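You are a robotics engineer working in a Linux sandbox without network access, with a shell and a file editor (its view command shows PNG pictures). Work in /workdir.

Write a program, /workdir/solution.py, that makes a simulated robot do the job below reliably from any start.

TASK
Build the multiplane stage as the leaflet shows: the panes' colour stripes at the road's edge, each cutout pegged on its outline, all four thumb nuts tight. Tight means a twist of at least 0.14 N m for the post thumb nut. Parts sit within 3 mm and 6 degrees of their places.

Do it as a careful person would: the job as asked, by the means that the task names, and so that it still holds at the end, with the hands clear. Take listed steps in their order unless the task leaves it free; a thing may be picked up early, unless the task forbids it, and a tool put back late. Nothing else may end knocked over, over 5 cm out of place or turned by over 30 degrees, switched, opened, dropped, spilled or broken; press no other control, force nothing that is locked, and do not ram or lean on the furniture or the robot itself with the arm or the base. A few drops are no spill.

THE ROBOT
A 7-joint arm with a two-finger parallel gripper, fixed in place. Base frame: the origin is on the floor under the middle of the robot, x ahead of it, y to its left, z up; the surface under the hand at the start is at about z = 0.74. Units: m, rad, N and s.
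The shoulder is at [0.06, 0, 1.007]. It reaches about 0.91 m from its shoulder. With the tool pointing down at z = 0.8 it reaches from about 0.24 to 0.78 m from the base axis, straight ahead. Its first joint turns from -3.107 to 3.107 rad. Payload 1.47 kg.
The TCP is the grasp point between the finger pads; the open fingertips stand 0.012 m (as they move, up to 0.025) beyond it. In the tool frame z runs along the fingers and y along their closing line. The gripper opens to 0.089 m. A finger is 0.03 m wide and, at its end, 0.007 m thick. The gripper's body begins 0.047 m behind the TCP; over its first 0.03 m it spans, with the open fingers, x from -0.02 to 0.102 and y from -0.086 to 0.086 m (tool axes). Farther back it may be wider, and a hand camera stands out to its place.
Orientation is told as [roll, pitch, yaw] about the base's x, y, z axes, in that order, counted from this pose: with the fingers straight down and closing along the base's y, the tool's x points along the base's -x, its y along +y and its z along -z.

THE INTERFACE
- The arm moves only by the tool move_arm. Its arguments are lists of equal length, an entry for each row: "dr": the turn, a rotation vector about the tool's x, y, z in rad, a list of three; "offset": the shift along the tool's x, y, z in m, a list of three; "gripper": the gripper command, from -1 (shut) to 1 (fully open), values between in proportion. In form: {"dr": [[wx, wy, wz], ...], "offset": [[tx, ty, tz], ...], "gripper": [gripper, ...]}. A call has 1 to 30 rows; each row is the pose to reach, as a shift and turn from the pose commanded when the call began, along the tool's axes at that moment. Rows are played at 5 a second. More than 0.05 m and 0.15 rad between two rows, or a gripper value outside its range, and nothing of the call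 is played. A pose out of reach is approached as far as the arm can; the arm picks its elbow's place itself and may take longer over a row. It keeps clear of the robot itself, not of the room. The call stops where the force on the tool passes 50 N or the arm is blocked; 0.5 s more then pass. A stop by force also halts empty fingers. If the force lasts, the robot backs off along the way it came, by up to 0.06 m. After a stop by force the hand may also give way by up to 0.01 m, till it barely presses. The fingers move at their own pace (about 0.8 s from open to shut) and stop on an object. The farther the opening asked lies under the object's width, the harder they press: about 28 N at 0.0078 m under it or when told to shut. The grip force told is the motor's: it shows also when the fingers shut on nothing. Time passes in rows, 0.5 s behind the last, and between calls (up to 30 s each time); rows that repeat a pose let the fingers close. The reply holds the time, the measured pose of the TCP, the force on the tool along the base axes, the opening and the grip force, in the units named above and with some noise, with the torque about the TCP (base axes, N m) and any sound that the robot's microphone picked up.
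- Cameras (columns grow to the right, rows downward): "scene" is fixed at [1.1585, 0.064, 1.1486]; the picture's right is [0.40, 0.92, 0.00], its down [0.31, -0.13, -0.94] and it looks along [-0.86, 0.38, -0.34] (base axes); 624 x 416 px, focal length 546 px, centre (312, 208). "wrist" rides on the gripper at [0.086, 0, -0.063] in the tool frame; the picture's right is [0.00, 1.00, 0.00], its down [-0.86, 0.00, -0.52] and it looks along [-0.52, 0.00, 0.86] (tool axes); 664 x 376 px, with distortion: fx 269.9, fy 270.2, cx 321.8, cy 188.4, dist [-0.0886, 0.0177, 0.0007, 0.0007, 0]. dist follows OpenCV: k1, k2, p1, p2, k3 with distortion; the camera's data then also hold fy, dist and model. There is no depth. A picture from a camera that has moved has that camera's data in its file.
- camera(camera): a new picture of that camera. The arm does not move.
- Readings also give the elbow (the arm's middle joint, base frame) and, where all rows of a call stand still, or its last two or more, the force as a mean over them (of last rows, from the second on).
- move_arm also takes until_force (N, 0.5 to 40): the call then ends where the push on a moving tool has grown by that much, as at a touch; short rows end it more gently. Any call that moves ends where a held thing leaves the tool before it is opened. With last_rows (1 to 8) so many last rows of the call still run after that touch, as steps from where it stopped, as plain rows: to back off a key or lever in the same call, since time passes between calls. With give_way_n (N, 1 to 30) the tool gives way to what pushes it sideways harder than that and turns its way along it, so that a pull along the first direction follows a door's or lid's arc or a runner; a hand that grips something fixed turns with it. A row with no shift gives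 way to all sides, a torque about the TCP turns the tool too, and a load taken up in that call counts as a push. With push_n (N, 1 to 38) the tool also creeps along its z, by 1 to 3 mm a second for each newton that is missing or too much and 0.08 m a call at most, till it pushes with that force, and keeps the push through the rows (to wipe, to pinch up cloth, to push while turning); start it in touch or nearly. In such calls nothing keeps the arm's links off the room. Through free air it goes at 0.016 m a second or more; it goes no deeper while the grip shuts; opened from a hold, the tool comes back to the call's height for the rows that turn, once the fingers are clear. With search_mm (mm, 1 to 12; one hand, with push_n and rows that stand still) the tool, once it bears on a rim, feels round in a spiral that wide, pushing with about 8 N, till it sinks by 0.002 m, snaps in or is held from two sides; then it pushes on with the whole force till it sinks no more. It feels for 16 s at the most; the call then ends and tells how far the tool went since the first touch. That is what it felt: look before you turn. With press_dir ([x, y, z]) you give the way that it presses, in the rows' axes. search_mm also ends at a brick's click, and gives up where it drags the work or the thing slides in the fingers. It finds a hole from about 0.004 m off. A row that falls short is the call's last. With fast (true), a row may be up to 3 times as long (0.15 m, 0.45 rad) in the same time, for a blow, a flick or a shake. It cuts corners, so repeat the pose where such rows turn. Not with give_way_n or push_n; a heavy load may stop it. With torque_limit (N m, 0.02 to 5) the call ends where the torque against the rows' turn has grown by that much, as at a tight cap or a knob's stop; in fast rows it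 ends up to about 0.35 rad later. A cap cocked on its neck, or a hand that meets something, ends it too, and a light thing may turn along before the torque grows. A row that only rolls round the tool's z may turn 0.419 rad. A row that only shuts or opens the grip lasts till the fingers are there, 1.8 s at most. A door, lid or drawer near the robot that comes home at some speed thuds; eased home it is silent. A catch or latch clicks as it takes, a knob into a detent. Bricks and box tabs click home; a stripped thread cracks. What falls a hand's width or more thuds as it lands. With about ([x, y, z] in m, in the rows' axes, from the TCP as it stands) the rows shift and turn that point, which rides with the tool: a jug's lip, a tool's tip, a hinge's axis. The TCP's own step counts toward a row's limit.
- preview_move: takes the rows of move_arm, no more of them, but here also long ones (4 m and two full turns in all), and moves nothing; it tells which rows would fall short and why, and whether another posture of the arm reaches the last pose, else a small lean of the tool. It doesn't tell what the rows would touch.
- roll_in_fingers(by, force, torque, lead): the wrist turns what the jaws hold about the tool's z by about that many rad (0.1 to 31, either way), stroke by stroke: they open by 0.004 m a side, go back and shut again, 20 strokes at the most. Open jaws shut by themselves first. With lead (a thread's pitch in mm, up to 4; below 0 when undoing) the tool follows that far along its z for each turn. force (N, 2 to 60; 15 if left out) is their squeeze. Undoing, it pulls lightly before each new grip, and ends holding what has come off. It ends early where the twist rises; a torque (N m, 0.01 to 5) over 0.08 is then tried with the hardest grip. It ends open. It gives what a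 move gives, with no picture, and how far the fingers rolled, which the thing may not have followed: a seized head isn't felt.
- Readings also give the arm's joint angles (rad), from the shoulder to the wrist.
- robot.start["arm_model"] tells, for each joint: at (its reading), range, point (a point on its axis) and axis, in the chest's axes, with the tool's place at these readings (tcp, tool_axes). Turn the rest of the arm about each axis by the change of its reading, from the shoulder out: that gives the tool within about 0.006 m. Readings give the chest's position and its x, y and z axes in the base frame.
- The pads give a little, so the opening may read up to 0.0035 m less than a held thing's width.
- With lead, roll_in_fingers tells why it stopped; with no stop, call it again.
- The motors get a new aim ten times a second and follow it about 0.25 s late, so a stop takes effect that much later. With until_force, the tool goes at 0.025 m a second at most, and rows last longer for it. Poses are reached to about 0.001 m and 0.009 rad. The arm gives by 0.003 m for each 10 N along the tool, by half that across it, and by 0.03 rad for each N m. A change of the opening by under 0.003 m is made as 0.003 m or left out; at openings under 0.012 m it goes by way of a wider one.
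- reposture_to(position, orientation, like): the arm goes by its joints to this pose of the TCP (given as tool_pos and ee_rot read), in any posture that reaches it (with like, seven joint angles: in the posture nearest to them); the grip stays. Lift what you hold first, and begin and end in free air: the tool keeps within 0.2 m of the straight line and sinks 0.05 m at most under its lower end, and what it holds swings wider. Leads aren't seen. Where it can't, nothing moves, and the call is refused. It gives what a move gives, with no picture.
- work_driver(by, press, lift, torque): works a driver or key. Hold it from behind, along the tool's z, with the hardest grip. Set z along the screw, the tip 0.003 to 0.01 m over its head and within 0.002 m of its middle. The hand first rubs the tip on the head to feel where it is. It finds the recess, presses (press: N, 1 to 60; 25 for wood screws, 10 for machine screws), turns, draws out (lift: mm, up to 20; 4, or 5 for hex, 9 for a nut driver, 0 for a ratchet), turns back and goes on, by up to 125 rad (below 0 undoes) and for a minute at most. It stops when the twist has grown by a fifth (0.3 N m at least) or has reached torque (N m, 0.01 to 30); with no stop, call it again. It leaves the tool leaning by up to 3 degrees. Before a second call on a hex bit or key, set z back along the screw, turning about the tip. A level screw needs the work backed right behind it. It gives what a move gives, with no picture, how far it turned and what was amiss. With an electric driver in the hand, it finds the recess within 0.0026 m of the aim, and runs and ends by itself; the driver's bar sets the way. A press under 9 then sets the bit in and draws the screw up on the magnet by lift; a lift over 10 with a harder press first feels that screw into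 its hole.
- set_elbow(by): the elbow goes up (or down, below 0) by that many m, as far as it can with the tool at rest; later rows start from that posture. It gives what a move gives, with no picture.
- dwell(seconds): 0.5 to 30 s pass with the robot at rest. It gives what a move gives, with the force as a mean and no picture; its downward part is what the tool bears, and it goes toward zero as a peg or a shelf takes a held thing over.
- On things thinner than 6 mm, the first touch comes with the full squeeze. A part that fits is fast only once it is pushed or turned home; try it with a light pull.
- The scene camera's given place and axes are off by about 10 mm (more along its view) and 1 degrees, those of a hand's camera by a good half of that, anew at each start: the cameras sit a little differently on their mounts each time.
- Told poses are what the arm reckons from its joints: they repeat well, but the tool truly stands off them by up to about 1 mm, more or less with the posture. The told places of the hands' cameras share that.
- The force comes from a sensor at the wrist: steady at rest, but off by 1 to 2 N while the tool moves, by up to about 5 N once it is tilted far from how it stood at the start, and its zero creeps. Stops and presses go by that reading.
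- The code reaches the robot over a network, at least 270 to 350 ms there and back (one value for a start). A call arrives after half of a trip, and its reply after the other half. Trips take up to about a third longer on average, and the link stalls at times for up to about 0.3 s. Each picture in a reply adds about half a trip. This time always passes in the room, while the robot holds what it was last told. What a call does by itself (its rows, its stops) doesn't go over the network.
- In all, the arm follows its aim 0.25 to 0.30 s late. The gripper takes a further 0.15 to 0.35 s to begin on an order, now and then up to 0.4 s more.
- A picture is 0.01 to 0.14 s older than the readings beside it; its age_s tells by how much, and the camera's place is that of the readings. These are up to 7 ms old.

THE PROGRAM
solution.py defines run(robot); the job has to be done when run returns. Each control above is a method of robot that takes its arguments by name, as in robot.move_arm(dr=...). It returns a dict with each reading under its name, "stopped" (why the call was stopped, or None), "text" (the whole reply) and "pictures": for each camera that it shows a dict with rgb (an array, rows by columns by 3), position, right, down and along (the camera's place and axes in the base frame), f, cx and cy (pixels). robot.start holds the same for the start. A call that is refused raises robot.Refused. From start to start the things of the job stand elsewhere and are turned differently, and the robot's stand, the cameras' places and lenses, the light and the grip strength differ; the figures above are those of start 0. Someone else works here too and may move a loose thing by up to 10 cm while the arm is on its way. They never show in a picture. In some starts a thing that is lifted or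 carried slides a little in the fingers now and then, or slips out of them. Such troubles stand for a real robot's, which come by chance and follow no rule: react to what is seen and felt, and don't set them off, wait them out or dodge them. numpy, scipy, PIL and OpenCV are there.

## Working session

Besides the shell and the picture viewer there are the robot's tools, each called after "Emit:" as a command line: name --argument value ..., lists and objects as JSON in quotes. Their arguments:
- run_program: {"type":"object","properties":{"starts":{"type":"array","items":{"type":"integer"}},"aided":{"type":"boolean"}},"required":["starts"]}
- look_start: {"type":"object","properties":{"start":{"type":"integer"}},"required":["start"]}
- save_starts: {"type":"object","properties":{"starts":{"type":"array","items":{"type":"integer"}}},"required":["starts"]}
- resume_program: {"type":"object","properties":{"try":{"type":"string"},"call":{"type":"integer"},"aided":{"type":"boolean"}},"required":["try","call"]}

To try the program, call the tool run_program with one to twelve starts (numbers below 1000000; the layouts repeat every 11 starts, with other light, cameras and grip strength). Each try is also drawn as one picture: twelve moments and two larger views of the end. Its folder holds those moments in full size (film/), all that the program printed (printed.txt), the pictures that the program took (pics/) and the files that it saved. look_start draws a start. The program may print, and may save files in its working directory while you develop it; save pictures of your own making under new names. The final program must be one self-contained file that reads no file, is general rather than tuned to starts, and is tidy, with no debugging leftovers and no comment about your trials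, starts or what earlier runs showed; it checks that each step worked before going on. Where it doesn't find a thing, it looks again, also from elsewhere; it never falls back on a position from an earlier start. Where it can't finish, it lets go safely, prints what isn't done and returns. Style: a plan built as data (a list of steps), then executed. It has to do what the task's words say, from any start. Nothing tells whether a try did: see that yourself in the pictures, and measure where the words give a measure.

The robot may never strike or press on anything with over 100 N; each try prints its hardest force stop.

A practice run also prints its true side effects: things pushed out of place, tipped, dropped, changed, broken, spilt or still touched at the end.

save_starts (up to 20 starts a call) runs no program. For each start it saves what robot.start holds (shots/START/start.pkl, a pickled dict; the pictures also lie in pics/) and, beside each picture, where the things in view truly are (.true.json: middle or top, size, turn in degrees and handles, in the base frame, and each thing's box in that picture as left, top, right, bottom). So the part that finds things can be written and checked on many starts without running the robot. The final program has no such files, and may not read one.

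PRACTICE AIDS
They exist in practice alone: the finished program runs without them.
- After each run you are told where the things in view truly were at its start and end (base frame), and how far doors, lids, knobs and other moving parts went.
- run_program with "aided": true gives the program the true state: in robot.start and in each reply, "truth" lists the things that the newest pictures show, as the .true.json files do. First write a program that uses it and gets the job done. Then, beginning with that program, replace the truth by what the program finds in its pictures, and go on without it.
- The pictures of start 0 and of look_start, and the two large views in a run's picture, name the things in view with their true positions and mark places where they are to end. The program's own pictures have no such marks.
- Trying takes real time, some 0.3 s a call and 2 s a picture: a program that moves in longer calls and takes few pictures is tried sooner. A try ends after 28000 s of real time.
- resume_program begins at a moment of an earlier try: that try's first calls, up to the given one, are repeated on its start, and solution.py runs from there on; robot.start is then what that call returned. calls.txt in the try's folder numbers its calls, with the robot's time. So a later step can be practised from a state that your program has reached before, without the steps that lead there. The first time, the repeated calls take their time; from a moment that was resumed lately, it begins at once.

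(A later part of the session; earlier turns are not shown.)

View /workdir/tmp/a.png

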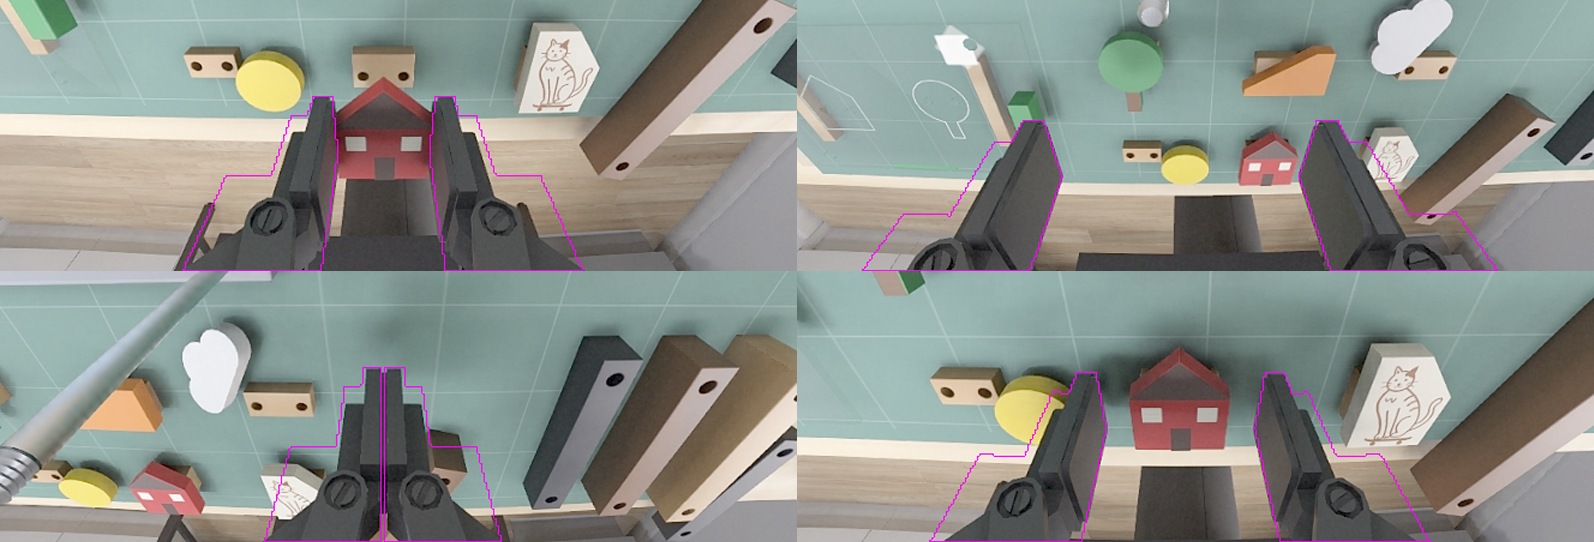

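```bash
cd /workdir && ls -la . src dev runs && cat src/10_core.py
```

```text
.:
total 72
drwxr-xr-x  9 agent agent  4096 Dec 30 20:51 .
drwxr-xr-x 22 root  root   4096 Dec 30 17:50 ..
drwxr-xr-x  2 agent agent  4096 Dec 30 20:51 dev
drwxr-xr-x  2 agent agent  4096 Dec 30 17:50 pics
drwxr-xr-x  5 agent agent  4096 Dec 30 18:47 runs
drwxr-xr-x 13 agent agent  4096 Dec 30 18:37 shots
-rw-r--r--  1 agent agent 32409 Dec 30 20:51 solution.py
drwxr-xr-x  2 agent agent  4096 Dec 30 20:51 src
drwxr-xr-x  3 agent agent  4096 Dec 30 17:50 start0
drwxr-xr-x  2 agent agent  4096 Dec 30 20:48 tmp

dev:
total 56
drwxr-xr-x 2 agent agent 4096 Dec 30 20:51 .
drwxr-xr-x 9 agent agent 4096 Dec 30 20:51 ..
-rw-r--r-- 1 agent agent 1545 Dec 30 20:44 ba.py
-rw-r--r-- 1 agent agent 1218 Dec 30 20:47 cal0.py
-rw-r--r-- 1 agent agent 2468 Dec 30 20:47 cal1.py
-rw-r--r-- 1 agent agent 2033 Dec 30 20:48 cal2.py
-rw-r--r-- 1 agent agent 1572 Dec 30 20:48 cal3.py
-rw-r--r-- 1 agent agent 1241 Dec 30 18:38 cam.py
-rw-r--r-- 1 agent agent 1967 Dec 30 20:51 common.py
-rw-r--r-- 1 agent agent 2076 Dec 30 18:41 exlib.py
-rw-r--r-- 1 agent agent  931 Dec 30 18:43 sheet.py
-rw-r--r-- 1 agent agent  652 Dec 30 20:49 shp.py
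-rw-r--r-- 1 agent agent  259 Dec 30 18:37 up.py
-rw-r--r-- 1 agent agent 3756 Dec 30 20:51 x1.py

runs:
total 20
drwxr-xr-x 5 agent agent 4096 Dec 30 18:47 .
drwxr-xr-x 9 agent agent 4096 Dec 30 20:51 ..
drwxr-xr-x 4 agent agent 4096 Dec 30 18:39 002_start0
drwxr-xr-x 4 agent agent 4096 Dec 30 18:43 003_start0
drwxr-xr-x 4 agent agent 4096 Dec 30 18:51 004_start4

src:
total 40
drwxr-xr-x 2 agent agent  4096 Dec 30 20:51 .
drwxr-xr-x 9 agent agent  4096 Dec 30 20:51 ..
-rw-r--r-- 1 agent agent 12646 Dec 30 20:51 10_core.py
-rw-r--r-- 1 agent agent  7931 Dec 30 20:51 20_shapes.py
-rw-r--r-- 1 agent agent  8005 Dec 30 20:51 30_arm.py
import copy

import cv2
import numpy as np
from scipy import ndimage
from scipy.spatial.transform import Rotation

MM = 0.001
DEG = np.pi / 180
UP = np.array([0.0, 0.0, 1.0])


# ---------------------------------------------------------------- poses (4 x 4)

def pose(xyz=(0, 0, 0), turn=(0, 0, 0)):
    """A pose from a place and a rotation vector or matrix."""
    T = np.eye(4)
    turn = np.asarray(turn, float)
    T[:3, :3] = turn if turn.ndim == 2 else cv2.Rodrigues(turn)[0]
    T[:3, 3] = xyz
    return T


def flat(x, y, z, yaw=0.0):
    return pose((x, y, z), (0, 0, yaw))


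def inv(T):
    return pose(-T[:3, :3].T @ T[:3, 3], T[:3, :3].T)


def apply(T, points):
    return np.asarray(points) @ T[:3, :3].T + T[:3, 3]


def rotvec(R):
    return Rotation.from_matrix(R[:3, :3]).as_rotvec()


def nudged(T, shift=(0, 0, 0), turn=(0, 0, 0)):
    """T shifted, and turned about its own origin, along the outer axes."""
    return pose(T[:3, 3] + shift, pose(turn=turn)[:3, :3] @ T[:3, :3])


def raised(T, by):
    return nudged(T, (0, 0, by))


def difference(A, B):
    """The shift and turn that nudge B onto A."""
    return np.r_[A[:3, 3] - B[:3, 3], rotvec(A[:3, :3] @ B[:3, :3].T)]


def wrap(angle):
    return (angle + np.pi) % (2 * np.pi) - np.pi


def yaw_of(T):
    return np.arctan2(T[1, 0] - T[0, 1], T[0, 0] + T[1, 1])


def tilt_of(T):
    return np.arccos(min(1.0, abs(T[2, 2])))


def unit(v):
    v = np.asarray(v, float)
    return v / np.maximum(np.linalg.norm(v, axis=-1, keepdims=True), 1e-12)


# ---------------------------------------------------------------- pictures

class View:
    """A picture with its camera. `eye` is the camera's true pose in its told pose."""

    def __init__(self, picture, eye=None):
        self.image = np.asarray(picture["rgb"], np.float32)
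        axes = np.array([picture["right"], picture["down"], picture["along"]], float).T
        self.told = pose(picture["position"], Rotation.from_matrix(axes).as_matrix())
        self.eye = np.eye(4) if eye is None else eye
        self.focal = np.array([picture["f"], picture.get("fy", picture["f"])], float)
        self.centre = np.array([picture["cx"], picture["cy"]], float) - 0.5
        self.lens = np.array(picture.get("dist", np.zeros(5)), float)
        self.clear_to = np.full(self.image.shape[:2], np.inf, np.float32)

    @property
    def pose(self):
        return self.told @ self.eye

    @property
    def place(self):
        return self.pose[:3, 3]

    def project(self, points):
        """Pixels of points in the base frame; far off the picture for those behind it."""
        q = apply(inv(self.pose), points)
        depth = np.maximum(q[..., 2], 1e-4)
        x, y = np.clip(q[..., 0] / depth, -3, 3), np.clip(q[..., 1] / depth, -3, 3)
        k1, k2, p1, p2, k3 = self.lens
        r2 = x * x + y * y
        scale = 1 + r2 * (k1 + r2 * (k2 + r2 * k3))
        bent = np.stack([x * scale + 2 * p1 * x * y + p2 * (r2 + 2 * x * x),
                         y * scale + p1 * (r2 + 2 * y * y) + 2 * p2 * x * y], -1)
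        return np.where((r2 < 4)[..., None], bent * self.focal + self.centre, -999.0)

    def rays(self, pixels):
        pixels = np.asarray(pixels, float)
        K = np.array([[self.focal[0], 0, self.centre[0]], [0, self.focal[1], self.centre[1]], [0, 0, 1]])
        xy = cv2.undistortPointsIter(pixels.reshape(-1, 1, 2), K, self.lens, None, None, (3, 20, 1e-6))
        rays = np.c_[xy.reshape(-1, 2), np.ones(len(xy))] @ self.pose[:3, :3].T
        return unit(rays).reshape(pixels.shape[:-1] + (3,))

    def on_level(self, pixels, z):
        rays = self.rays(pixels)
        return self.place + rays * ((z - self.place[2]) / np.minimum(rays[..., 2], -1e-3))[..., None]

    def hide_behind(self, T, boxes):
        """Notes for each pixel how far it sees before it meets one of the boxes (low and high corner in T)."""
        rows, columns = self.clear_to.shape
        grid = np.stack(np.meshgrid(np.arange(0.5, columns, 2), np.arange(0.5, rows, 2)), -1)
        inverse = 1 / (self.rays(grid) @ T[:3, :3] + 1e-9).astype(np.float32)
        origin = apply(inv(T), self.place)
        nearest = np.full(grid.shape[:2], np.inf, np.float32)
        for low, high in boxes:
            a, b = (low - origin) * inverse, (high - origin) * inverse
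            enter, leave = np.minimum(a, b).max(-1), np.maximum(a, b).min(-1)
            nearest = np.where((enter < leave) & (enter > 0), np.minimum(nearest, enter), nearest)
        nearest = cv2.resize(nearest.astype(np.float32), (columns, rows), interpolation=cv2.INTER_NEAREST)
        self.clear_to = np.minimum(self.clear_to, nearest)

    def shows(self, points, pixels=None, margin=3):
        pixels = self.project(points) if pixels is None else pixels
        rows, columns = self.clear_to.shape
        u, v = np.rint(pixels[..., 0]).astype(int), np.rint(pixels[..., 1]).astype(int)
        inside = (u >= margin) & (u < columns - margin) & (v >= margin) & (v < rows - margin)
        distance = np.linalg.norm(points - self.place, axis=-1)
        return inside & (distance < self.clear_to[np.clip(v, 0, rows - 1), np.clip(u, 0, columns - 1)] + 2 * MM)

    def sample(self, pixels, image=None, how=cv2.INTER_LINEAR):
        pixels = pixels.astype(np.float32)
        return cv2.remap(self.image if image is None else image, pixels[..., 0], pixels[..., 1],
                         how, borderMode=cv2.BORDER_REPLICATE)


# ---------------------------------------------------------------- edge models and their fit

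STEP, BRIGHT_LINE, DARK_INSIDE, BRIGHT_INSIDE = range(4)


def circle(x, y, radius, start=0.0, end=360.0, count=32):
    angles = np.linspace(start, end, count, endpoint=end - start < 360) * DEG
    return np.c_[x + radius * np.cos(angles), y + radius * np.sin(angles)]


def rectangle(x, y, length, width):
    return np.array([(-1, -1), (1, -1), (1, 1), (-1, 1)]) * (length / 2, width / 2) + (x, y)


def walk(corners, spacing, closed=True):
    """Evenly spaced points along a polygon, and its direction at each."""
    corners = np.asarray(corners, float)
    corners = np.vstack([corners, corners[:1]]) if closed else corners
    sides = np.diff(corners, axis=0)
    ends = np.r_[0, np.cumsum(np.linalg.norm(sides, axis=1))]
    count = max(2, round(ends[-1] / spacing))
    s = (np.arange(count) + 0.5) * ends[-1] / count
    index = np.searchsorted(ends, s) - 1
    along = unit(sides)[index]
    return corners[index] + along * (s - ends[index])[:, None], along


class Edges:
    """Points on a thing's edges. Polygons are given anticlockwise, in mm."""

    def __init__(self):
        self.point, self.along = np.zeros((0, 3)), np.zeros((0, 3))
        self.faces, self.kind, self.weight = np.zeros((0, 2, 3)), np.zeros(0, int), np.zeros(0)

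    def add(self, point, along, face_a, face_b, kind, weight):
        count = len(point)
        faces = np.stack([np.broadcast_to(f, (count, 3)) for f in (face_a, face_b)], 1)
        self.point = np.vstack([self.point, point * MM])
        self.along = np.vstack([self.along, np.broadcast_to(along, (count, 3))])
        self.faces = np.vstack([self.faces, faces])
        self.kind = np.r_[self.kind, np.full(count, kind)]
        self.weight = np.r_[self.weight, np.full(count, weight)]
        return self

    def marking(self, corners, z, kind=STEP, closed=True, spacing=2.0, weight=1.0):
        """Something printed on, or cut into, a face that looks up."""
        xy, along = walk(corners, spacing, closed)
        return self.add(np.c_[xy, np.full(len(xy), z)], np.c_[along, np.zeros(len(xy))], UP, UP, kind, weight)

    def prism(self, corners, foot, top, spacing=2.0, foot_weight=0.3):
        xy, along = walk(corners, spacing)
        along = np.c_[along, np.zeros(len(xy))]
        outward = np.cross(along, UP)
        self.add(np.c_[xy, np.full(len(xy), top)], along, UP, outward, STEP, 1.0)
        return self.add(np.c_[xy, np.full(len(xy), foot)], along, -UP, outward, STEP, foot_weight)

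    def seen(self, T, view):
        """Which points a view shows, their pixels, and the picture's direction across the edge."""
        points = apply(T, self.point)
        sight = unit(apply(inv(T), view.place) - self.point)
        pixels = view.project(points)
        facing = np.einsum("nij,nj->ni", self.faces, sight).max(1) > 0.25
        index = np.flatnonzero(facing & view.shows(points, pixels))
        ahead = view.project(points[index] + 0.3 * MM * self.along[index] @ T[:3, :3].T)
        along = unit(ahead - pixels[index])
        return index, pixels[index], np.c_[-along[:, 1], along[:, 0]]


def feel_edges(view, pixels, outward, kind, reach):
    """For each point, the shift in pixels to its likeliest edge, and that edge's contrast."""
    steps = np.arange(-2 * reach - 5, 2 * reach + 6) * 0.5
    along = outward[:, ::-1] * (1, -1)
    line = pixels[:, None] + steps[None, :, None] * outward[:, None]
    profile = sum(view.sample(line + side * along[:, None], how=cv2.INTER_CUBIC) for side in (-1, 0, 1)) / 3
    profile = ndimage.gaussian_filter1d(profile, 0.8, axis=1)
    slope = profile[:, 4:-2] - profile[:, 2:-4]
    ridge = profile[:, 3:-3] - np.maximum(profile[:, 6:], profile[:, :-6])
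    bump = profile[:, 3:-3] - (profile[:, 6:] + profile[:, :-6]) / 2
    kind = kind[:, None]
    response = np.select(
        [kind == BRIGHT_LINE, kind == DARK_INSIDE, kind == BRIGHT_INSIDE],
        [bump.mean(2) * (ridge.mean(2) > -0.3 * bump.mean(2)), slope.mean(2), -slope.mean(2)],
        np.sqrt((slope ** 2).mean(2)))
    response = np.maximum(response, 0)
    steps = steps[4:-4]
    left, middle, right = response[:, :-2], response[:, 1:-1], response[:, 2:]
    merit = np.sqrt(middle) * (middle >= left) * (middle > right) * np.exp(-0.7 * (steps / reach) ** 2)
    rows, best = np.arange(len(merit)), merit.argmax(1)
    a, b, c = left[rows, best], middle[rows, best], right[rows, best]
    shift = steps[best] + 0.25 * np.clip((a - c) / np.minimum(a - 2 * b + c, -1e-6), -1, 1)
    return shift, b * (merit[rows, best] > 0)


class Fit:
    """A fitted pose: `score` is the share of the edges in view that lie on edges of the pictures."""

    def __init__(self, T, score, count, spread):
        self.T, self.score, self.count, self.spread = T, score, count, spread


def fit_edges(edges, T, views, sigma, reaches=(6, 4, 3, 2, 2), prior=None, eye_sigma=None):
    """Moves the pose T till the edges lie on those of the views. `sigma` tells how far, along and
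    about the base's axes, it may well be from the prior. With eye_sigma the camera's mount is
    fitted too."""
    prior = T if prior is None else prior
    size = 6 if eye_sigma is None else 12
    stiffness = np.diag(1 / np.r_[sigma, [] if eye_sigma is None else eye_sigma] ** 2)
    for reach in reaches:
        rows, shifts, trusts, weights = [], [], [], []
        for view in views:
            index, pixels, outward = edges.seen(T, view)
            if len(index) < 3:
                continue
            shift, contrast = feel_edges(view, pixels, outward, edges.kind[index], reach)
            points = apply(T, edges.point[index])
            push = np.stack([((view.project(points + axis * 1e-5) - pixels) * outward).sum(1)
                             for axis in np.eye(3)], 1) / 1e-5
            row = [push, np.cross(points - T[:3, 3], push)]
            if eye_sigma is not None:
                axes = view.pose[:3, :3]
                row += [-push @ axes, -np.cross(points - view.place, push) @ axes]
            rows.append(np.hstack(row))
            shifts.append(shift)
            trusts.append(contrast ** 2 / (contrast ** 2 + 5.0 ** 2))
            weights.append(edges.weight[index])
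        if not rows:
            return Fit(T, 0.0, 0, np.asarray(sigma, float))
        J, shift, trust, weight = (np.concatenate(a) for a in (rows, shifts, trusts, weights))
        offset = np.r_[difference(T, prior), difference(views[0].eye, np.eye(4))][:size]
        step = np.zeros(size)
        for width in np.array([1.0, 0.6, 0.4, 0.3]) * reach:
            w = weight * trust / (1 + ((shift - J @ step) / width) ** 2) ** 2 / reach ** 2
            information = J.T @ (J * w[:, None]) + stiffness
            step = np.linalg.solve(information, J.T @ (w * shift) - stiffness @ offset)
        T = nudged(T, step[:3], step[3:6])
        if eye_sigma is not None:
            views[0].eye[:] = views[0].eye @ pose(step[6:9], step[9:])
    agreement = trust * np.exp(-0.5 * ((shift - J @ step) / 0.6) ** 2)
    return Fit(T, weight @ agreement / weight.sum(), weight.sum(), np.sqrt(np.diag(np.linalg.inv(information)))[:6])
```

```bash
cd /workdir && cat src/20_shapes.py src/30_arm.py
```

```text
# ---------------------------------------------------------------- the kit (mm)
# A part's frame lies in the middle of its upper face; the stage's y points from the road to the sky.

TABLE_Z = 0.740
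MAT_THICKNESS, PLATE_THICKNESS, PANE_THICKNESS = 9.0, 10.0, 3.0
MAT_Z = TABLE_Z + MAT_THICKNESS * MM
POST_X, POST_Y, POST_HEIGHT = 74.0, 48.0, 88.0
CUTOUT_THICKNESS, PEG_LENGTH = 8.0, 6.0
GRIP_X, GRIP_WIDTH, GRIP_LENGTH, GRIP_HEIGHT = 97.0, 12.0, 34.0, 13.0
NUT_RADIUS, NUT_HEIGHT = 10.15, 13.0


def inside(corners, spacing, margin=0.0):
    """A grid of points within a polygon, at least `margin` from its rim."""
    corners = np.asarray(corners, np.float32)
    axes = [np.arange(-(size // spacing) / 2, (size // spacing) / 2 + 0.1) * spacing + middle for size, middle
            in zip(np.ptp(corners, axis=0) - 2 * margin, (corners.min(0) + corners.max(0)) / 2)]
    return np.array([(x, y) for x in axes[0] for y in axes[1]
                     if cv2.pointPolygonTest(corners, (float(x), float(y)), True) >= margin - 1e-3])


def at_height(xy, z):
    return np.c_[xy, np.full(len(xy), z)] * MM


def shell(corners, foot, top, spacing=4.0):
    """Points over the top and the sides of a prism."""
    rim = walk(corners, spacing)[0]
    levels = np.linspace(foot, top, int((top - foot) // (2 * spacing)) + 2)
    return np.vstack([at_height(inside(corners, spacing), top)] + [at_height(rim, z) for z in levels])


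class Grasp:
    """Fingers closing along `angle` on a width, about a point, with the tips `depth` under the top."""

    def __init__(self, x, y, z, angle, width, depth, cost=0.0):
        self.point, self.angle = np.array([x, y, z]) * MM, angle * DEG
        self.width, self.depth, self.cost = width * MM, depth * MM, cost


class Shape:
    """A kind of part: its edges, its body, its coloured patches, and the ways to take it."""

    def __init__(self, name, kind, height, edges, body, patches, grasps, folds=1):
        self.name, self.kind, self.height = name, kind, height * MM
        self.edges, self.body, self.patches, self.grasps, self.folds = edges, body, patches, grasps, folds


def base_shape():
    x = np.linspace(-63, 63, 43)
    edges = Edges().marking(np.c_[x, -13.85 + 4.1 * np.sin((x + 15.1) * 2 * np.pi / 101.4)], 0, closed=False)
    edges.marking([(-63, -25.4), (63, -25.4)], 0, closed=False, spacing=3)
    edges.marking([(65.1, -23), (65.1, 58.2), (-65.1, 58.2), (-65.1, -23)], 0, closed=False, spacing=3)
    for middle in np.arange(-2, 3) * 26.1 - 0.55:
        edges.marking([(middle - 6, -47.3), (middle + 6, -47.3)], 0, BRIGHT_LINE, closed=False)
        for side in (-1, 1):
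            end = middle + side * 7.3
            edges.marking([(end, -47.3 - side * 0.3), (end, -47.3 + side * 0.3)], 0, BRIGHT_INSIDE, closed=False)
    plate = rectangle(0, 0, 169.6, 119.6)
    edges.marking(plate, 0, spacing=4, weight=0.4)
    posts = [shell(circle(sx * POST_X, sy * POST_Y, 3, count=8), 0, POST_HEIGHT, 3) for sx in (-1, 1) for sy in (-1, 1)]
    return Shape("base", "base", PLATE_THICKNESS, edges, np.vstack(posts + [shell(plate, -PLATE_THICKNESS, 0)]), [], [])


def riser_shape(name, colour, height):
    bar = rectangle(0, 0, 18, 118)
    edges = Edges().prism(bar, -height, 0, spacing=3)
    for side in (-1, 1):
        edges.marking(circle(0, side * POST_Y, 3.8), 0, DARK_INSIDE, spacing=1.2)
    grasps = [Grasp(0, y, 0, 0, 18, 13, abs(y) / 15) for y in (0, -12, 12, -24, 24, -36, 36, -46, 46)]
    patches = [(colour, rectangle(0, 0, 18, 86), 0)]
    return Shape(name, "riser", height, edges, shell(bar, -height, 0), patches, grasps, folds=2)


def cutout_shape(name, outline, pegs, patches, grasps, prints=(), folds=1):
    edges = Edges().prism(outline, -CUTOUT_THICKNESS, 0, spacing=1.5)
    for corners, closed in prints:
        edges.marking(corners, 0, closed=closed, spacing=1.5)
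    height = CUTOUT_THICKNESS + PEG_LENGTH
    body = np.vstack([shell(outline, -CUTOUT_THICKNESS, 0, 3), at_height(pegs, -height)])
    shape = Shape(name, "cutout", height, edges, body, [(colour, corners, 0) for colour, corners in patches],
                  [Grasp(x, y, 0, angle, width, 6, cost) for x, y, angle, width, cost in grasps], folds)
    shape.outline, shape.pegs = np.asarray(outline, float), np.asarray(pegs, float)
    return shape


def pane_shape(name, colour, outlines):
    edges, body, patches = Edges(), [shell(rectangle(0, 0, 208, 120), -PANE_THICKNESS, 0)], []
    for side in (-1, 1):
        grip = rectangle(side * GRIP_X, 0, GRIP_WIDTH, GRIP_LENGTH)
        edges.prism(grip, 0, GRIP_HEIGHT, spacing=2.5, foot_weight=0.5)
        body.append(shell(grip, 0, GRIP_HEIGHT))
        patches.append((colour, grip, GRIP_HEIGHT))
    stripe = rectangle(0, -56, 52, 3.6)
    edges.marking(stripe, 0, spacing=2.5)
    for shape, place in outlines:
        edges.marking(shape.outline + place, 0, BRIGHT_LINE, spacing=2.5)
    grasps = [Grasp(side * GRIP_X, 0, GRIP_HEIGHT, 0, GRIP_WIDTH, 11.5) for side in (-1, 1)]
    return Shape(name, "pane", PANE_THICKNESS, edges, np.vstack(body), patches + [(colour, stripe, 0)], grasps)


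def nut_shape():
    rim = circle(0, 0, NUT_RADIUS)
    edges = Edges().prism(rim, -NUT_HEIGHT, 0, spacing=2, foot_weight=0.15)
    edges.marking(circle(0, 0, 3.2), 0, DARK_INSIDE, spacing=0.8)
    grasps = [Grasp(0, 0, 0, angle, 2 * NUT_RADIUS, 10) for angle in range(0, 180, 15)]
    return Shape("thumb nut", "nut", NUT_HEIGHT, edges, shell(rim, -NUT_HEIGHT, 0, 3), [("brass", rim, 0)], grasps, folds=0)


def kit():
    disc, crown = circle(0, 0, 16), circle(0, 7, 17)
    tree = np.vstack([circle(0, 7, 17, -76.4, 256.4), [(-4, -24), (4, -24)]])
    cloud = np.vstack([circle(14, -3.5, 10, -90, 105, 14), circle(0, 0.9, 12.6, 34, 146, 10),
                       circle(-14, -3.5, 10, 75, 270, 14)])
    house = [(-18, -23), (18, -23), (18, 5.7), (0, 23), (-18, 5.7)]
    house_prints = [(rectangle(side * 10.1, -2.3, 7.5, 7.7), True) for side in (-1, 1)] + [
        ([(3.8, -22), (3.8, -9.6), (-3.8, -9.6), (-3.8, -22)], False), ([(-16, 5.7), (16, 5.7)], False)]
    ramp = [(-23, -14), (23, -14), (23, 14), (13.1, 14), (-23, -8.9)]
    cat = [(-16.6, -24), (15.4, -24), (17.5, 4.5), (1.5, 24), (-17.5, 24)]
    shapes = [
        base_shape(), nut_shape(),
        riser_shape("tall riser", "wood", 30), riser_shape("medium riser", "brown", 24),
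        riser_shape("low riser", "black", 18),
        cutout_shape("sun", disc, [(-8, 0), (8, 0)], [("yellow", disc)],
                     [(0, 0, angle, 32, 0) for angle in range(0, 180, 15)], folds=2),
        cutout_shape("cloud", cloud, [(-11, -3.5), (11, -3.5)], [("white", cloud)],
                     [(0, 0, 90, 27, 0), (0, -3.5, 0, 48, 1)]),
        cutout_shape("tree", tree, [(-9, 7), (9, 7)], [("green", crown)],
                     [(0, 7, angle, 34, abs(angle) / 40) for angle in (0, -15, 15, -28, 28)] + [(0, 0, 90, 48, 1)],
                     [(circle(0, 7, 17, 259, 281, 3), False)]),
        cutout_shape("house", house, [(-10, -6.5), (10, -6.5)], [("red", rectangle(0, -8.6, 36, 28.7))],
                     [(0, -6.5, 0, 36, 0), (0, 0, 90, 46, 1)], house_prints),
        cutout_shape("ramp", ramp, [(-11.7, -7), (11.7, -7)], [("orange", ramp)],
                     [(10, 0, 90, 28, 0), (0, -5, 0, 46, 0.5)]),
        cutout_shape("cat", cat, [(-9.5, -10.5), (9, -10.5)], [("cream", cat)],
                     [(-3, 0, 90, 48, 0), (0.2, -3, 1, 34.6, 0.3)])]
    shapes = {shape.name: shape for shape in shapes}
    for colour, outlines in OUTLINES.items():
        name = f"{colour} pane"
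        shapes[name] = pane_shape(name, colour, [(shapes[cutout], place) for cutout, place in outlines.items()])
    return shapes


OUTLINES = {"blue": {"sun": (36.0, 32.4), "cloud": (-29.7, 31.0)},
            "green": {"tree": (40.0, -0.4), "house": (-38.0, 3.7)},
            "purple": {"ramp": (31.0, -35.2), "cat": (-15.3, -18.2)}}
SHAPES = kit()


# ---------------------------------------------------------------- the arm

FINGERS_DOWN = np.diag([-1.0, 1.0, -1.0])
MOUNT = pose((0.086, 0, -0.063), [[0, -0.8558, -0.5173], [1, 0, 0], [0, -0.5173, 0.8558]])
SHOULDER = np.array([0.06, 0.0, 1.007])
ARM_LENGTH, WRIST_OFFSET, HAND_LENGTH = 0.6487, 0.076, 0.2467
FULL_OPENING, FINGER_WIDTH = 0.089, 0.030


class Trouble(Exception):
    """A step did not come off."""


def tool_axes(yaw, lean=0.0):
    """Fingers down at this yaw, leaning towards the camera's side."""
    return Rotation.from_euler("xyz", (0, lean, yaw)).as_matrix() @ FINGERS_DOWN


def tool_yaw(T):
    return yaw_of(T[:3, :3] @ FINGERS_DOWN)


def bearing(point):
    return np.arctan2(point[1] - SHOULDER[1], point[0] - SHOULDER[0])


def tip_reach(opening):
    """How far the fingertips stand beyond the TCP."""
    return np.sqrt(0.056 ** 2 - ((opening - 0.017) / 2) ** 2) - 0.0313


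def wrist_pose(T):
    """The reach to spare for a tool pose, and about where the last joint then stands."""
    flange = T[:3, 3] - HAND_LENGTH * T[:3, 2] - SHOULDER
    outward = unit(flange - (flange @ T[:3, 2]) * T[:3, 2])
    spare = ARM_LENGTH - np.linalg.norm(flange - WRIST_OFFSET * outward)
    return spare, np.arctan2(-outward @ T[:3, 1], outward @ T[:3, 0])


def can_reach(T, spare=0.004, twist=2.7):
    left, angle = wrist_pose(T)
    return left >= spare and abs(angle) <= twist


def drawn_in(T, spare=0.006):
    """The pose, shifted towards the robot as far as is needed to reach it."""
    for _ in range(4):
        missing = spare - wrist_pose(T)[0]
        if missing > 0:
            towards = unit((T[:3, 3] - HAND_LENGTH * T[:3, 2] - SHOULDER) * (1, 1, 0))
            T = nudged(T, -missing * towards)
    return T


def unwound_yaw(T):
    """The tool's yaw, counted so that it changes evenly within the range of the last joint."""
    middle = bearing(T[:3, 3] - HAND_LENGTH * T[:3, 2]) - np.pi
    return middle + wrap(tool_yaw(T) - middle)


def hand_boxes(opening, body=True):
    """The fingers, and the gripper with its camera, as boxes in the tool's frame."""
    tip, boxes = tip_reach(opening), []
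    for thickness, start, end in ((0.007, 0.0, 0.010), (0.0125, 0.010, 0.034), (0.025, 0.034, 0.075)):
        inner, outer = opening / 2, opening / 2 + thickness
        for low, high in ((inner, outer), (-outer, -inner)):
            boxes.append(((-FINGER_WIDTH / 2, low, tip - end), (FINGER_WIDTH / 2, high, tip - start)))
    boxes.append(((-0.020, -0.060, -0.077), (0.020, 0.060, -0.043)))
    if body:
        boxes.append(((-0.040, -0.060, -0.200), (0.040, 0.060, -0.077)))
        boxes.append(((0.065, -0.025, -0.120), (0.108, 0.025, -0.047)))
    return np.array(boxes)


def between(A, B, pivot=(0, 0, 0), step=0.04, turn=0.13):
    """Tool poses from A to B. The pivot, a point that rides with the tool, goes straight."""
    yaw_a, yaw_b = unwound_yaw(A), unwound_yaw(B)
    lean_a, lean_b = (flat(0, 0, 0, -yaw)[:3, :3] @ T[:3, :3] for yaw, T in ((yaw_a, A), (yaw_b, B)))
    tilt, start, end = rotvec(lean_a.T @ lean_b), apply(A, pivot), apply(B, pivot)
    angle = np.hypot(yaw_b - yaw_a, np.linalg.norm(tilt))
    count = int(max(1, np.ceil((np.linalg.norm(end - start) + angle * np.linalg.norm(pivot)) / step),
                    np.ceil(angle / turn)))
    poses = []
    for share in np.arange(1, count) / count:
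        axes = flat(0, 0, 0, yaw_a + share * (yaw_b - yaw_a))[:3, :3] @ lean_a @ pose(turn=share * tilt)[:3, :3]
        poses.append(pose(start + share * (end - start) - axes @ pivot, axes))
    return poses + [B]


class Arm:
    """Moves by poses in the base frame, and keeps track of the pose last commanded."""

    def __init__(self, robot):
        self.robot, self.reading = robot, robot.start
        self.eye, self.bias = np.eye(4), np.zeros(6)
        self.width = FULL_OPENING
        self.first_view = self.view_of(robot.start["pictures"]["wrist"])
        self.aim = self.T

    @property
    def told(self):
        return pose(self.reading["tool_pos"], Rotation.from_euler("xyz", self.reading["ee_rot"]).as_matrix() @ FINGERS_DOWN)

    @property
    def T(self):
        return nudged(self.told, self.bias[:3], self.bias[3:])

    @property
    def opening(self):
        return self.reading["opening"]

    def view_of(self, picture):
        view = View(picture, self.eye)
        view.tool = view.told @ inv(MOUNT)
        view.hide_behind(view.tool, hand_boxes(self.opening + 0.001, body=False))
        self.bias = difference(view.tool, self.told)
        return view

    def look(self):
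        return self.view_of(self.robot.camera(camera="wrist")["pictures"]["wrist"])

    def adopt(self, reply):
        """Takes over the reply of a call that moved the tool by itself."""
        self.reading = reply
        self.aim = self.T
        return reply

    def follow(self, poses, **options):
        """Plays the poses as rows; returns why they were stopped, or None."""
        grip = float(np.clip(2 * self.width / FULL_OPENING - 1, -1, 1))
        for first in range(0, len(poses), 20):
            batch = poses[first:first + 20]
            rows = [inv(self.aim) @ T for T in batch]
            start = self.aim
            self.reading = self.robot.move_arm(dr=[rotvec(row).tolist() for row in rows],
                                               offset=[row[:3, 3].tolist() for row in rows],
                                               gripper=[grip] * len(rows), **options)
            self.aim = batch[-1]
            if self.reading["stopped"]:
                line = unit(batch[-1][:3, 3] - start[:3, 3])
                self.aim = nudged(start, line * (line @ (self.T[:3, 3] - start[:3, 3])))
            error = difference(self.T, self.aim)
            if np.linalg.norm(error[:3]) > 4 * MM or np.linalg.norm(error[3:]) > 0.025:
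                self.aim = self.T
            elif not options and np.linalg.norm(batch[-1][:3, 3] - start[:3, 3]) > 0.03:
                self.aim = nudged(self.aim, 0.2 * error[:3], 0.2 * error[3:])
            if self.reading["stopped"]:
                return self.reading["stopped"]
        return None

    def move(self, *goals, pivot=(0, 0, 0), step=0.04, **options):
        """Goes through the goals in straight lines, drawing in what lies out of reach between them."""
        poses = [self.aim]
        for goal in goals:
            leg = between(poses[-1], goal, pivot, step)
            for T in [drawn_in(T, 0.002) for T in leg[:-1]] + [goal]:
                poses += between(poses[-1], T, step=0.049, turn=0.148)
        return self.follow(poses[1:], **options)

    def slide(self, shift, force, step):
        """Shifts the tool slowly; tells whether it met something on the way."""
        count = int(np.ceil(np.linalg.norm(shift) / step))
        poses = [nudged(self.aim, np.asarray(shift) * k / count) for k in range(1, count + 1)]
        return self.follow(poses, until_force=force) is not None

    def set_opening(self, width):
        self.width = width
        self.follow([self.aim] * 2)

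    def weigh(self):
        """The force on the tool at rest."""
        self.reading = self.robot.dwell(seconds=0.5)
        return np.array(self.reading["mean force"])

    def settle(self, goal, points, tolerance=0.45 * MM, tries=6):
        """Brings the points, which ride with the tool, sideways onto their places for the goal pose.
        The joints stick over short ways, so each correction is run up to from above."""
        for _ in range(tries):
            error = np.linalg.norm((apply(self.T, points) - apply(goal, points))[:, :2], axis=1).max()
            if error < tolerance and abs(self.T[2, 3] - goal[2, 3]) < 1.5 * MM:
                break
            miss, offset = difference(goal, self.T), difference(self.aim, self.T)
            aim = nudged(self.aim, miss[:3] - 0.4 * offset[:3], miss[3:] - 0.4 * offset[3:])
            self.move(nudged(aim, (0, 0, 3 * MM), (0, 0, 0.012)), aim)
        return error
```

```bash
cd /workdir && cat dev/x1.py dev/common.py dev/sheet.py
```

```text
import pickle
def st(a,tag):
    l=a.reading; print(tag,np.round(a.T[:3,3],4),l['ee_rot'],'F',l['ft_force'],'T',l['ft_torque'],'op',l['opening'],l['grasp_force'],(l['stopped'] or '')[:50],l['clock'],l.get('sound',''))
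def cam_pose(c,yaw,lean):
    R=tool_axes(yaw,lean); return pose(np.array(c)-R@MOUNT[:3,3],R)
def aim_pose(p,yaw,lean,dist):
    R=tool_axes(yaw,lean); d=R@MOUNT[:3,:3]@unit([0,-0.15,1]); return cam_pose(np.array(p)-d*dist,yaw,lean)
def travel(a,goal,z=0.91,pivot=(0,0,0)):
    A=raised(a.aim,max(0,z-a.aim[2,3])); B=raised(goal,max(0,z-goal[2,3]))
    r=a.move(A,B,goal,pivot=pivot)
    if r: print('STOP',r)
def grasp_pose(g,flip=0):
    ang=g.angle+flip*np.pi-np.pi/2
    return pose(g.point+[0,0,tip_reach(g.width)-g.depth],tool_axes(ang))
def place(a,robot,S,name,T0,gi,flip,goal,entry,points,force,depth):
    sh=SHAPES[name]; g=sh.grasps[gi]; G=grasp_pose(g,flip)
    a.width=g.width+0.014
    travel(a,aim_pose(T0[:3,3],tool_yaw(T0@G),0.25,0.17)); v1=a.look()
    travel(a,raised(T0@G,0.04),z=0.84); v2=a.look()
    f=fit_edges(sh.edges,T0,[v1,v2],[.003]*3+[.03]*3); print(name,'fit',f.score,difference(f.T,T0)*1000)
    P=pose(f.T[:3,3],flat(0,0,0,yaw_of(f.T))[:3,:3])@G
    a.move(raised(P,0.02)); a.slide((0,0,-0.02),5,0.004); st(a,'down')
    a.set_opening(0); st(a,'grip'); hold=inv(a.T)@f.T
    a.move(raised(a.aim,0.03),step=0.01); v=a.look(); print('w',a.weigh(),a.reading['ft_torque'])
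    f=fit_edges(sh.edges,a.T@hold,[v],[.0015]*3+[.03]*3); print('held',f.score,f.count,difference(f.T,a.T@hold)*1000,f.spread*1000); hold=inv(a.T)@f.T
    hover=raised(S@goal,entry+0.005)
    travel(a,hover@inv(hold),pivot=hold[:3,3],z=hover[2,3]+0.045 if sh.kind!='cutout' else 0.90)
    for it in range(2):
        v=a.look()
        f=fit_edges(sh.edges,a.T@hold,[v],[.0007]*3+[.01]*3,(4,3,2,2)); print('held',f.score,f.count,difference(f.T,a.T@hold)*1000,f.spread*1000); hold=inv(a.T)@f.T
        b=fit_edges(SHAPES['base'].edges,S,[v],[.001,.001,.0005,.0005,.0005,.003],(3,2,2)); print('base',b.score,b.count,difference(b.T,S)*1000,b.spread*1000)
        hover=raised(b.T@goal,entry+0.003); t=a.reading['clock']
        print('settle',a.settle(hover@inv(hold),apply(hold,points))*1000,a.reading['clock']-t); st(a,'hover')
    for k in range(4):
        hit=a.slide((0,0,-0.003),force,0.001); st(a,'in')
        print('   rel',difference(a.T@hold,b.T@goal)*1000)
        if hit: break
    if not hit:
        hit=a.slide((0,0,(b.T@goal)[2,3]-(a.T@hold)[2,3]-0.003),5,0.003); st(a,'slide'); print('   rel',difference(a.T@hold,b.T@goal)*1000)
    a.look(); print(a.reading['text'])
    if sh.kind=='nut': return
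    a.set_opening(g.width+0.008); st(a,'open'); a.move(raised(a.aim,0.07),step=0.02); a.look()
def run(robot):
    a=Arm(robot); S=flat(0.669,0,0.759,-np.pi/2); V=[]
    for yaw,lean in ((-90,25),(-135,-5),(-180,25),(-225,-5),(-270,25)):
        travel(a,aim_pose(S[:3,3],yaw*DEG,lean*DEG,0.23)); V.append(a.look()); print(a.reading['joint angles'],wrist_pose(a.T))
    f=fit_edges(SHAPES['base'].edges,S,V,[.02,.02,.003,.001,.001,.1],(16,16,12,12,8,6,4,3,2,2,2),eye_sigma=[.006]*3+[.012]*3)
    S=f.T; print(f.score,S[:3,3],rotvec(S),difference(a.eye,np.eye(4))*1000)
    rp=np.array([(0,-.048,-.03),(0,.048,-.03)])
    place(a,robot,S,'tall riser',flat(.52,-.305,.779,-90*DEG),0,0,flat(.074,0,.030),.088,rp,2,0)
    place(a,robot,S,'tall riser',flat(.488,-.451,.770,119*DEG),0,1,flat(-.074,0,.030,np.pi),.088,rp,2,0)
    pp=np.array([(x,y,0) for x in (-.074,.074) for y in (-.048,.048)])
    place(a,robot,S,'blue pane',flat(.685,-.255,.760,-90*DEG),0,0,flat(0,0,.033),.058,pp,1.5,0)
    place(a,robot,S,'sun',flat(.465,.066,.763,-21*DEG),6,0,flat(.036,.0324,.041),.006,np.array([(-.008,0,-.014),(.008,0,-.014)]),2,0)
import sys,pickle,glob,json,os
import numpy as np,cv2
np.set_printoptions(precision=4,suppress=True,linewidth=160)
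def src(*names):
    g={}
    for f in sorted(glob.glob('/workdir/src/*.py')):
        if not names or os.path.basename(f)[:2] in names: exec(compile(open(f).read(),f,'exec'),g)
    g.pop('__builtins__'); 
    import builtins; g['__builtins__']=builtins
    return g
def pic(f):
    if f.endswith('.pkl'):
        r=pickle.load(open(f,'rb')); return r['pictures'].get('wrist') or r['pictures']['scene']
    p=json.load(open(f[:-4]+'.json')); p['rgb']=cv2.imread(f)[...,::-1].copy(); return p
def overlay(view,items,s=2,crop=None):
    im=cv2.resize(np.clip(view.image,0,255).astype(np.uint8)[...,::-1],None,fx=s,fy=s,interpolation=cv2.INTER_CUBIC); allp=[]
    for e,T in items:
        i,p,o=e.seen(T,view); allp.append(p)
        for u,v in (p+0.5)*s-0.5: cv2.circle(im,(int(u*16),int(v*16)),12,(255,0,255),-1,cv2.LINE_AA,4)
    if crop:
        p=np.vstack(allp); c=((p.min(0)+p.max(0))/2*s).astype(int) if len(p) else np.array([332*s,188*s],int)
        w,h=crop; im=cv2.copyMakeBorder(im,h,h,w,w,0); im=im[c[1]+h//2:c[1]+h//2+h,c[0]+w//2:c[0]+w//2+w]
    return im
def rect(view,T,w,h,res):
    u,v=np.meshgrid((np.arange(int(round(w/res)))+.5)*res-w/2,h/2-(np.arange(int(round(h/res)))+.5)*res)
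    P=np.stack([u,v,0*u],-1)*1e-3@T[:3,:3].T+T[:3,3]; uv=view.project(P)
    return view.sample(uv,how=cv2.INTER_CUBIC),view.shows(P,uv)
def ruler(im,w,h,res,step=10,lines=False):
    im=np.ascontiguousarray(np.clip(im,0,255).astype(np.uint8)[...,::-1])
    for k in range(-50,51):
        x=int(round((k*step+w/2)/res-.5)); y=int(round((h/2-k*step)/res-.5))
        if 0<=x<im.shape[1]: cv2.line(im,(x,0),(x,8),(255,0,255),1); cv2.putText(im,str(k*step),(x-8,20),0,0.35,(255,0,255),1)
        if 0<=y<im.shape[0]: cv2.line(im,(0,y),(8,y),(255,0,255),1); cv2.putText(im,str(k*step),(10,y+4),0,0.35,(255,0,255),1)
    return im
from sheet import sheet
import sys,cv2,pickle,numpy as np
def rd(f,rot=False):
    if f.endswith('.pkl'):
        r=pickle.load(open(f,'rb')); a=list(r['pictures'].values())[0]['rgb'][...,::-1]
    else: a=cv2.imread(f)
    return a[::-1,::-1] if rot else a
def sheet(ims,cols,s=1,labels=None):
    ims=[cv2.resize(np.ascontiguousarray(a),None,fx=s,fy=s,interpolation=cv2.INTER_CUBIC) for a in ims]
    H=max(a.shape[0] for a in ims); W=max(a.shape[1] for a in ims)
    out=np.zeros((H*((len(ims)+cols-1)//cols),W*cols,3),np.uint8)
    for i,a in enumerate(ims):
        if labels: cv2.putText(a,labels[i],(3,14),0,0.5,(255,0,255),1,cv2.LINE_AA)
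        out[i//cols*H:i//cols*H+a.shape[0],i%cols*W:i%cols*W+a.shape[1]]=a
    return out
if __name__=='__main__':
    out,cols,s,rot=sys.argv[1],int(sys.argv[2]),float(sys.argv[3]),int(sys.argv[4])
    cv2.imwrite(out,sheet([rd(f,rot) for f in sys.argv[5:]],cols,s,[f.split('/')[-1] for f in sys.argv[5:]]))
```

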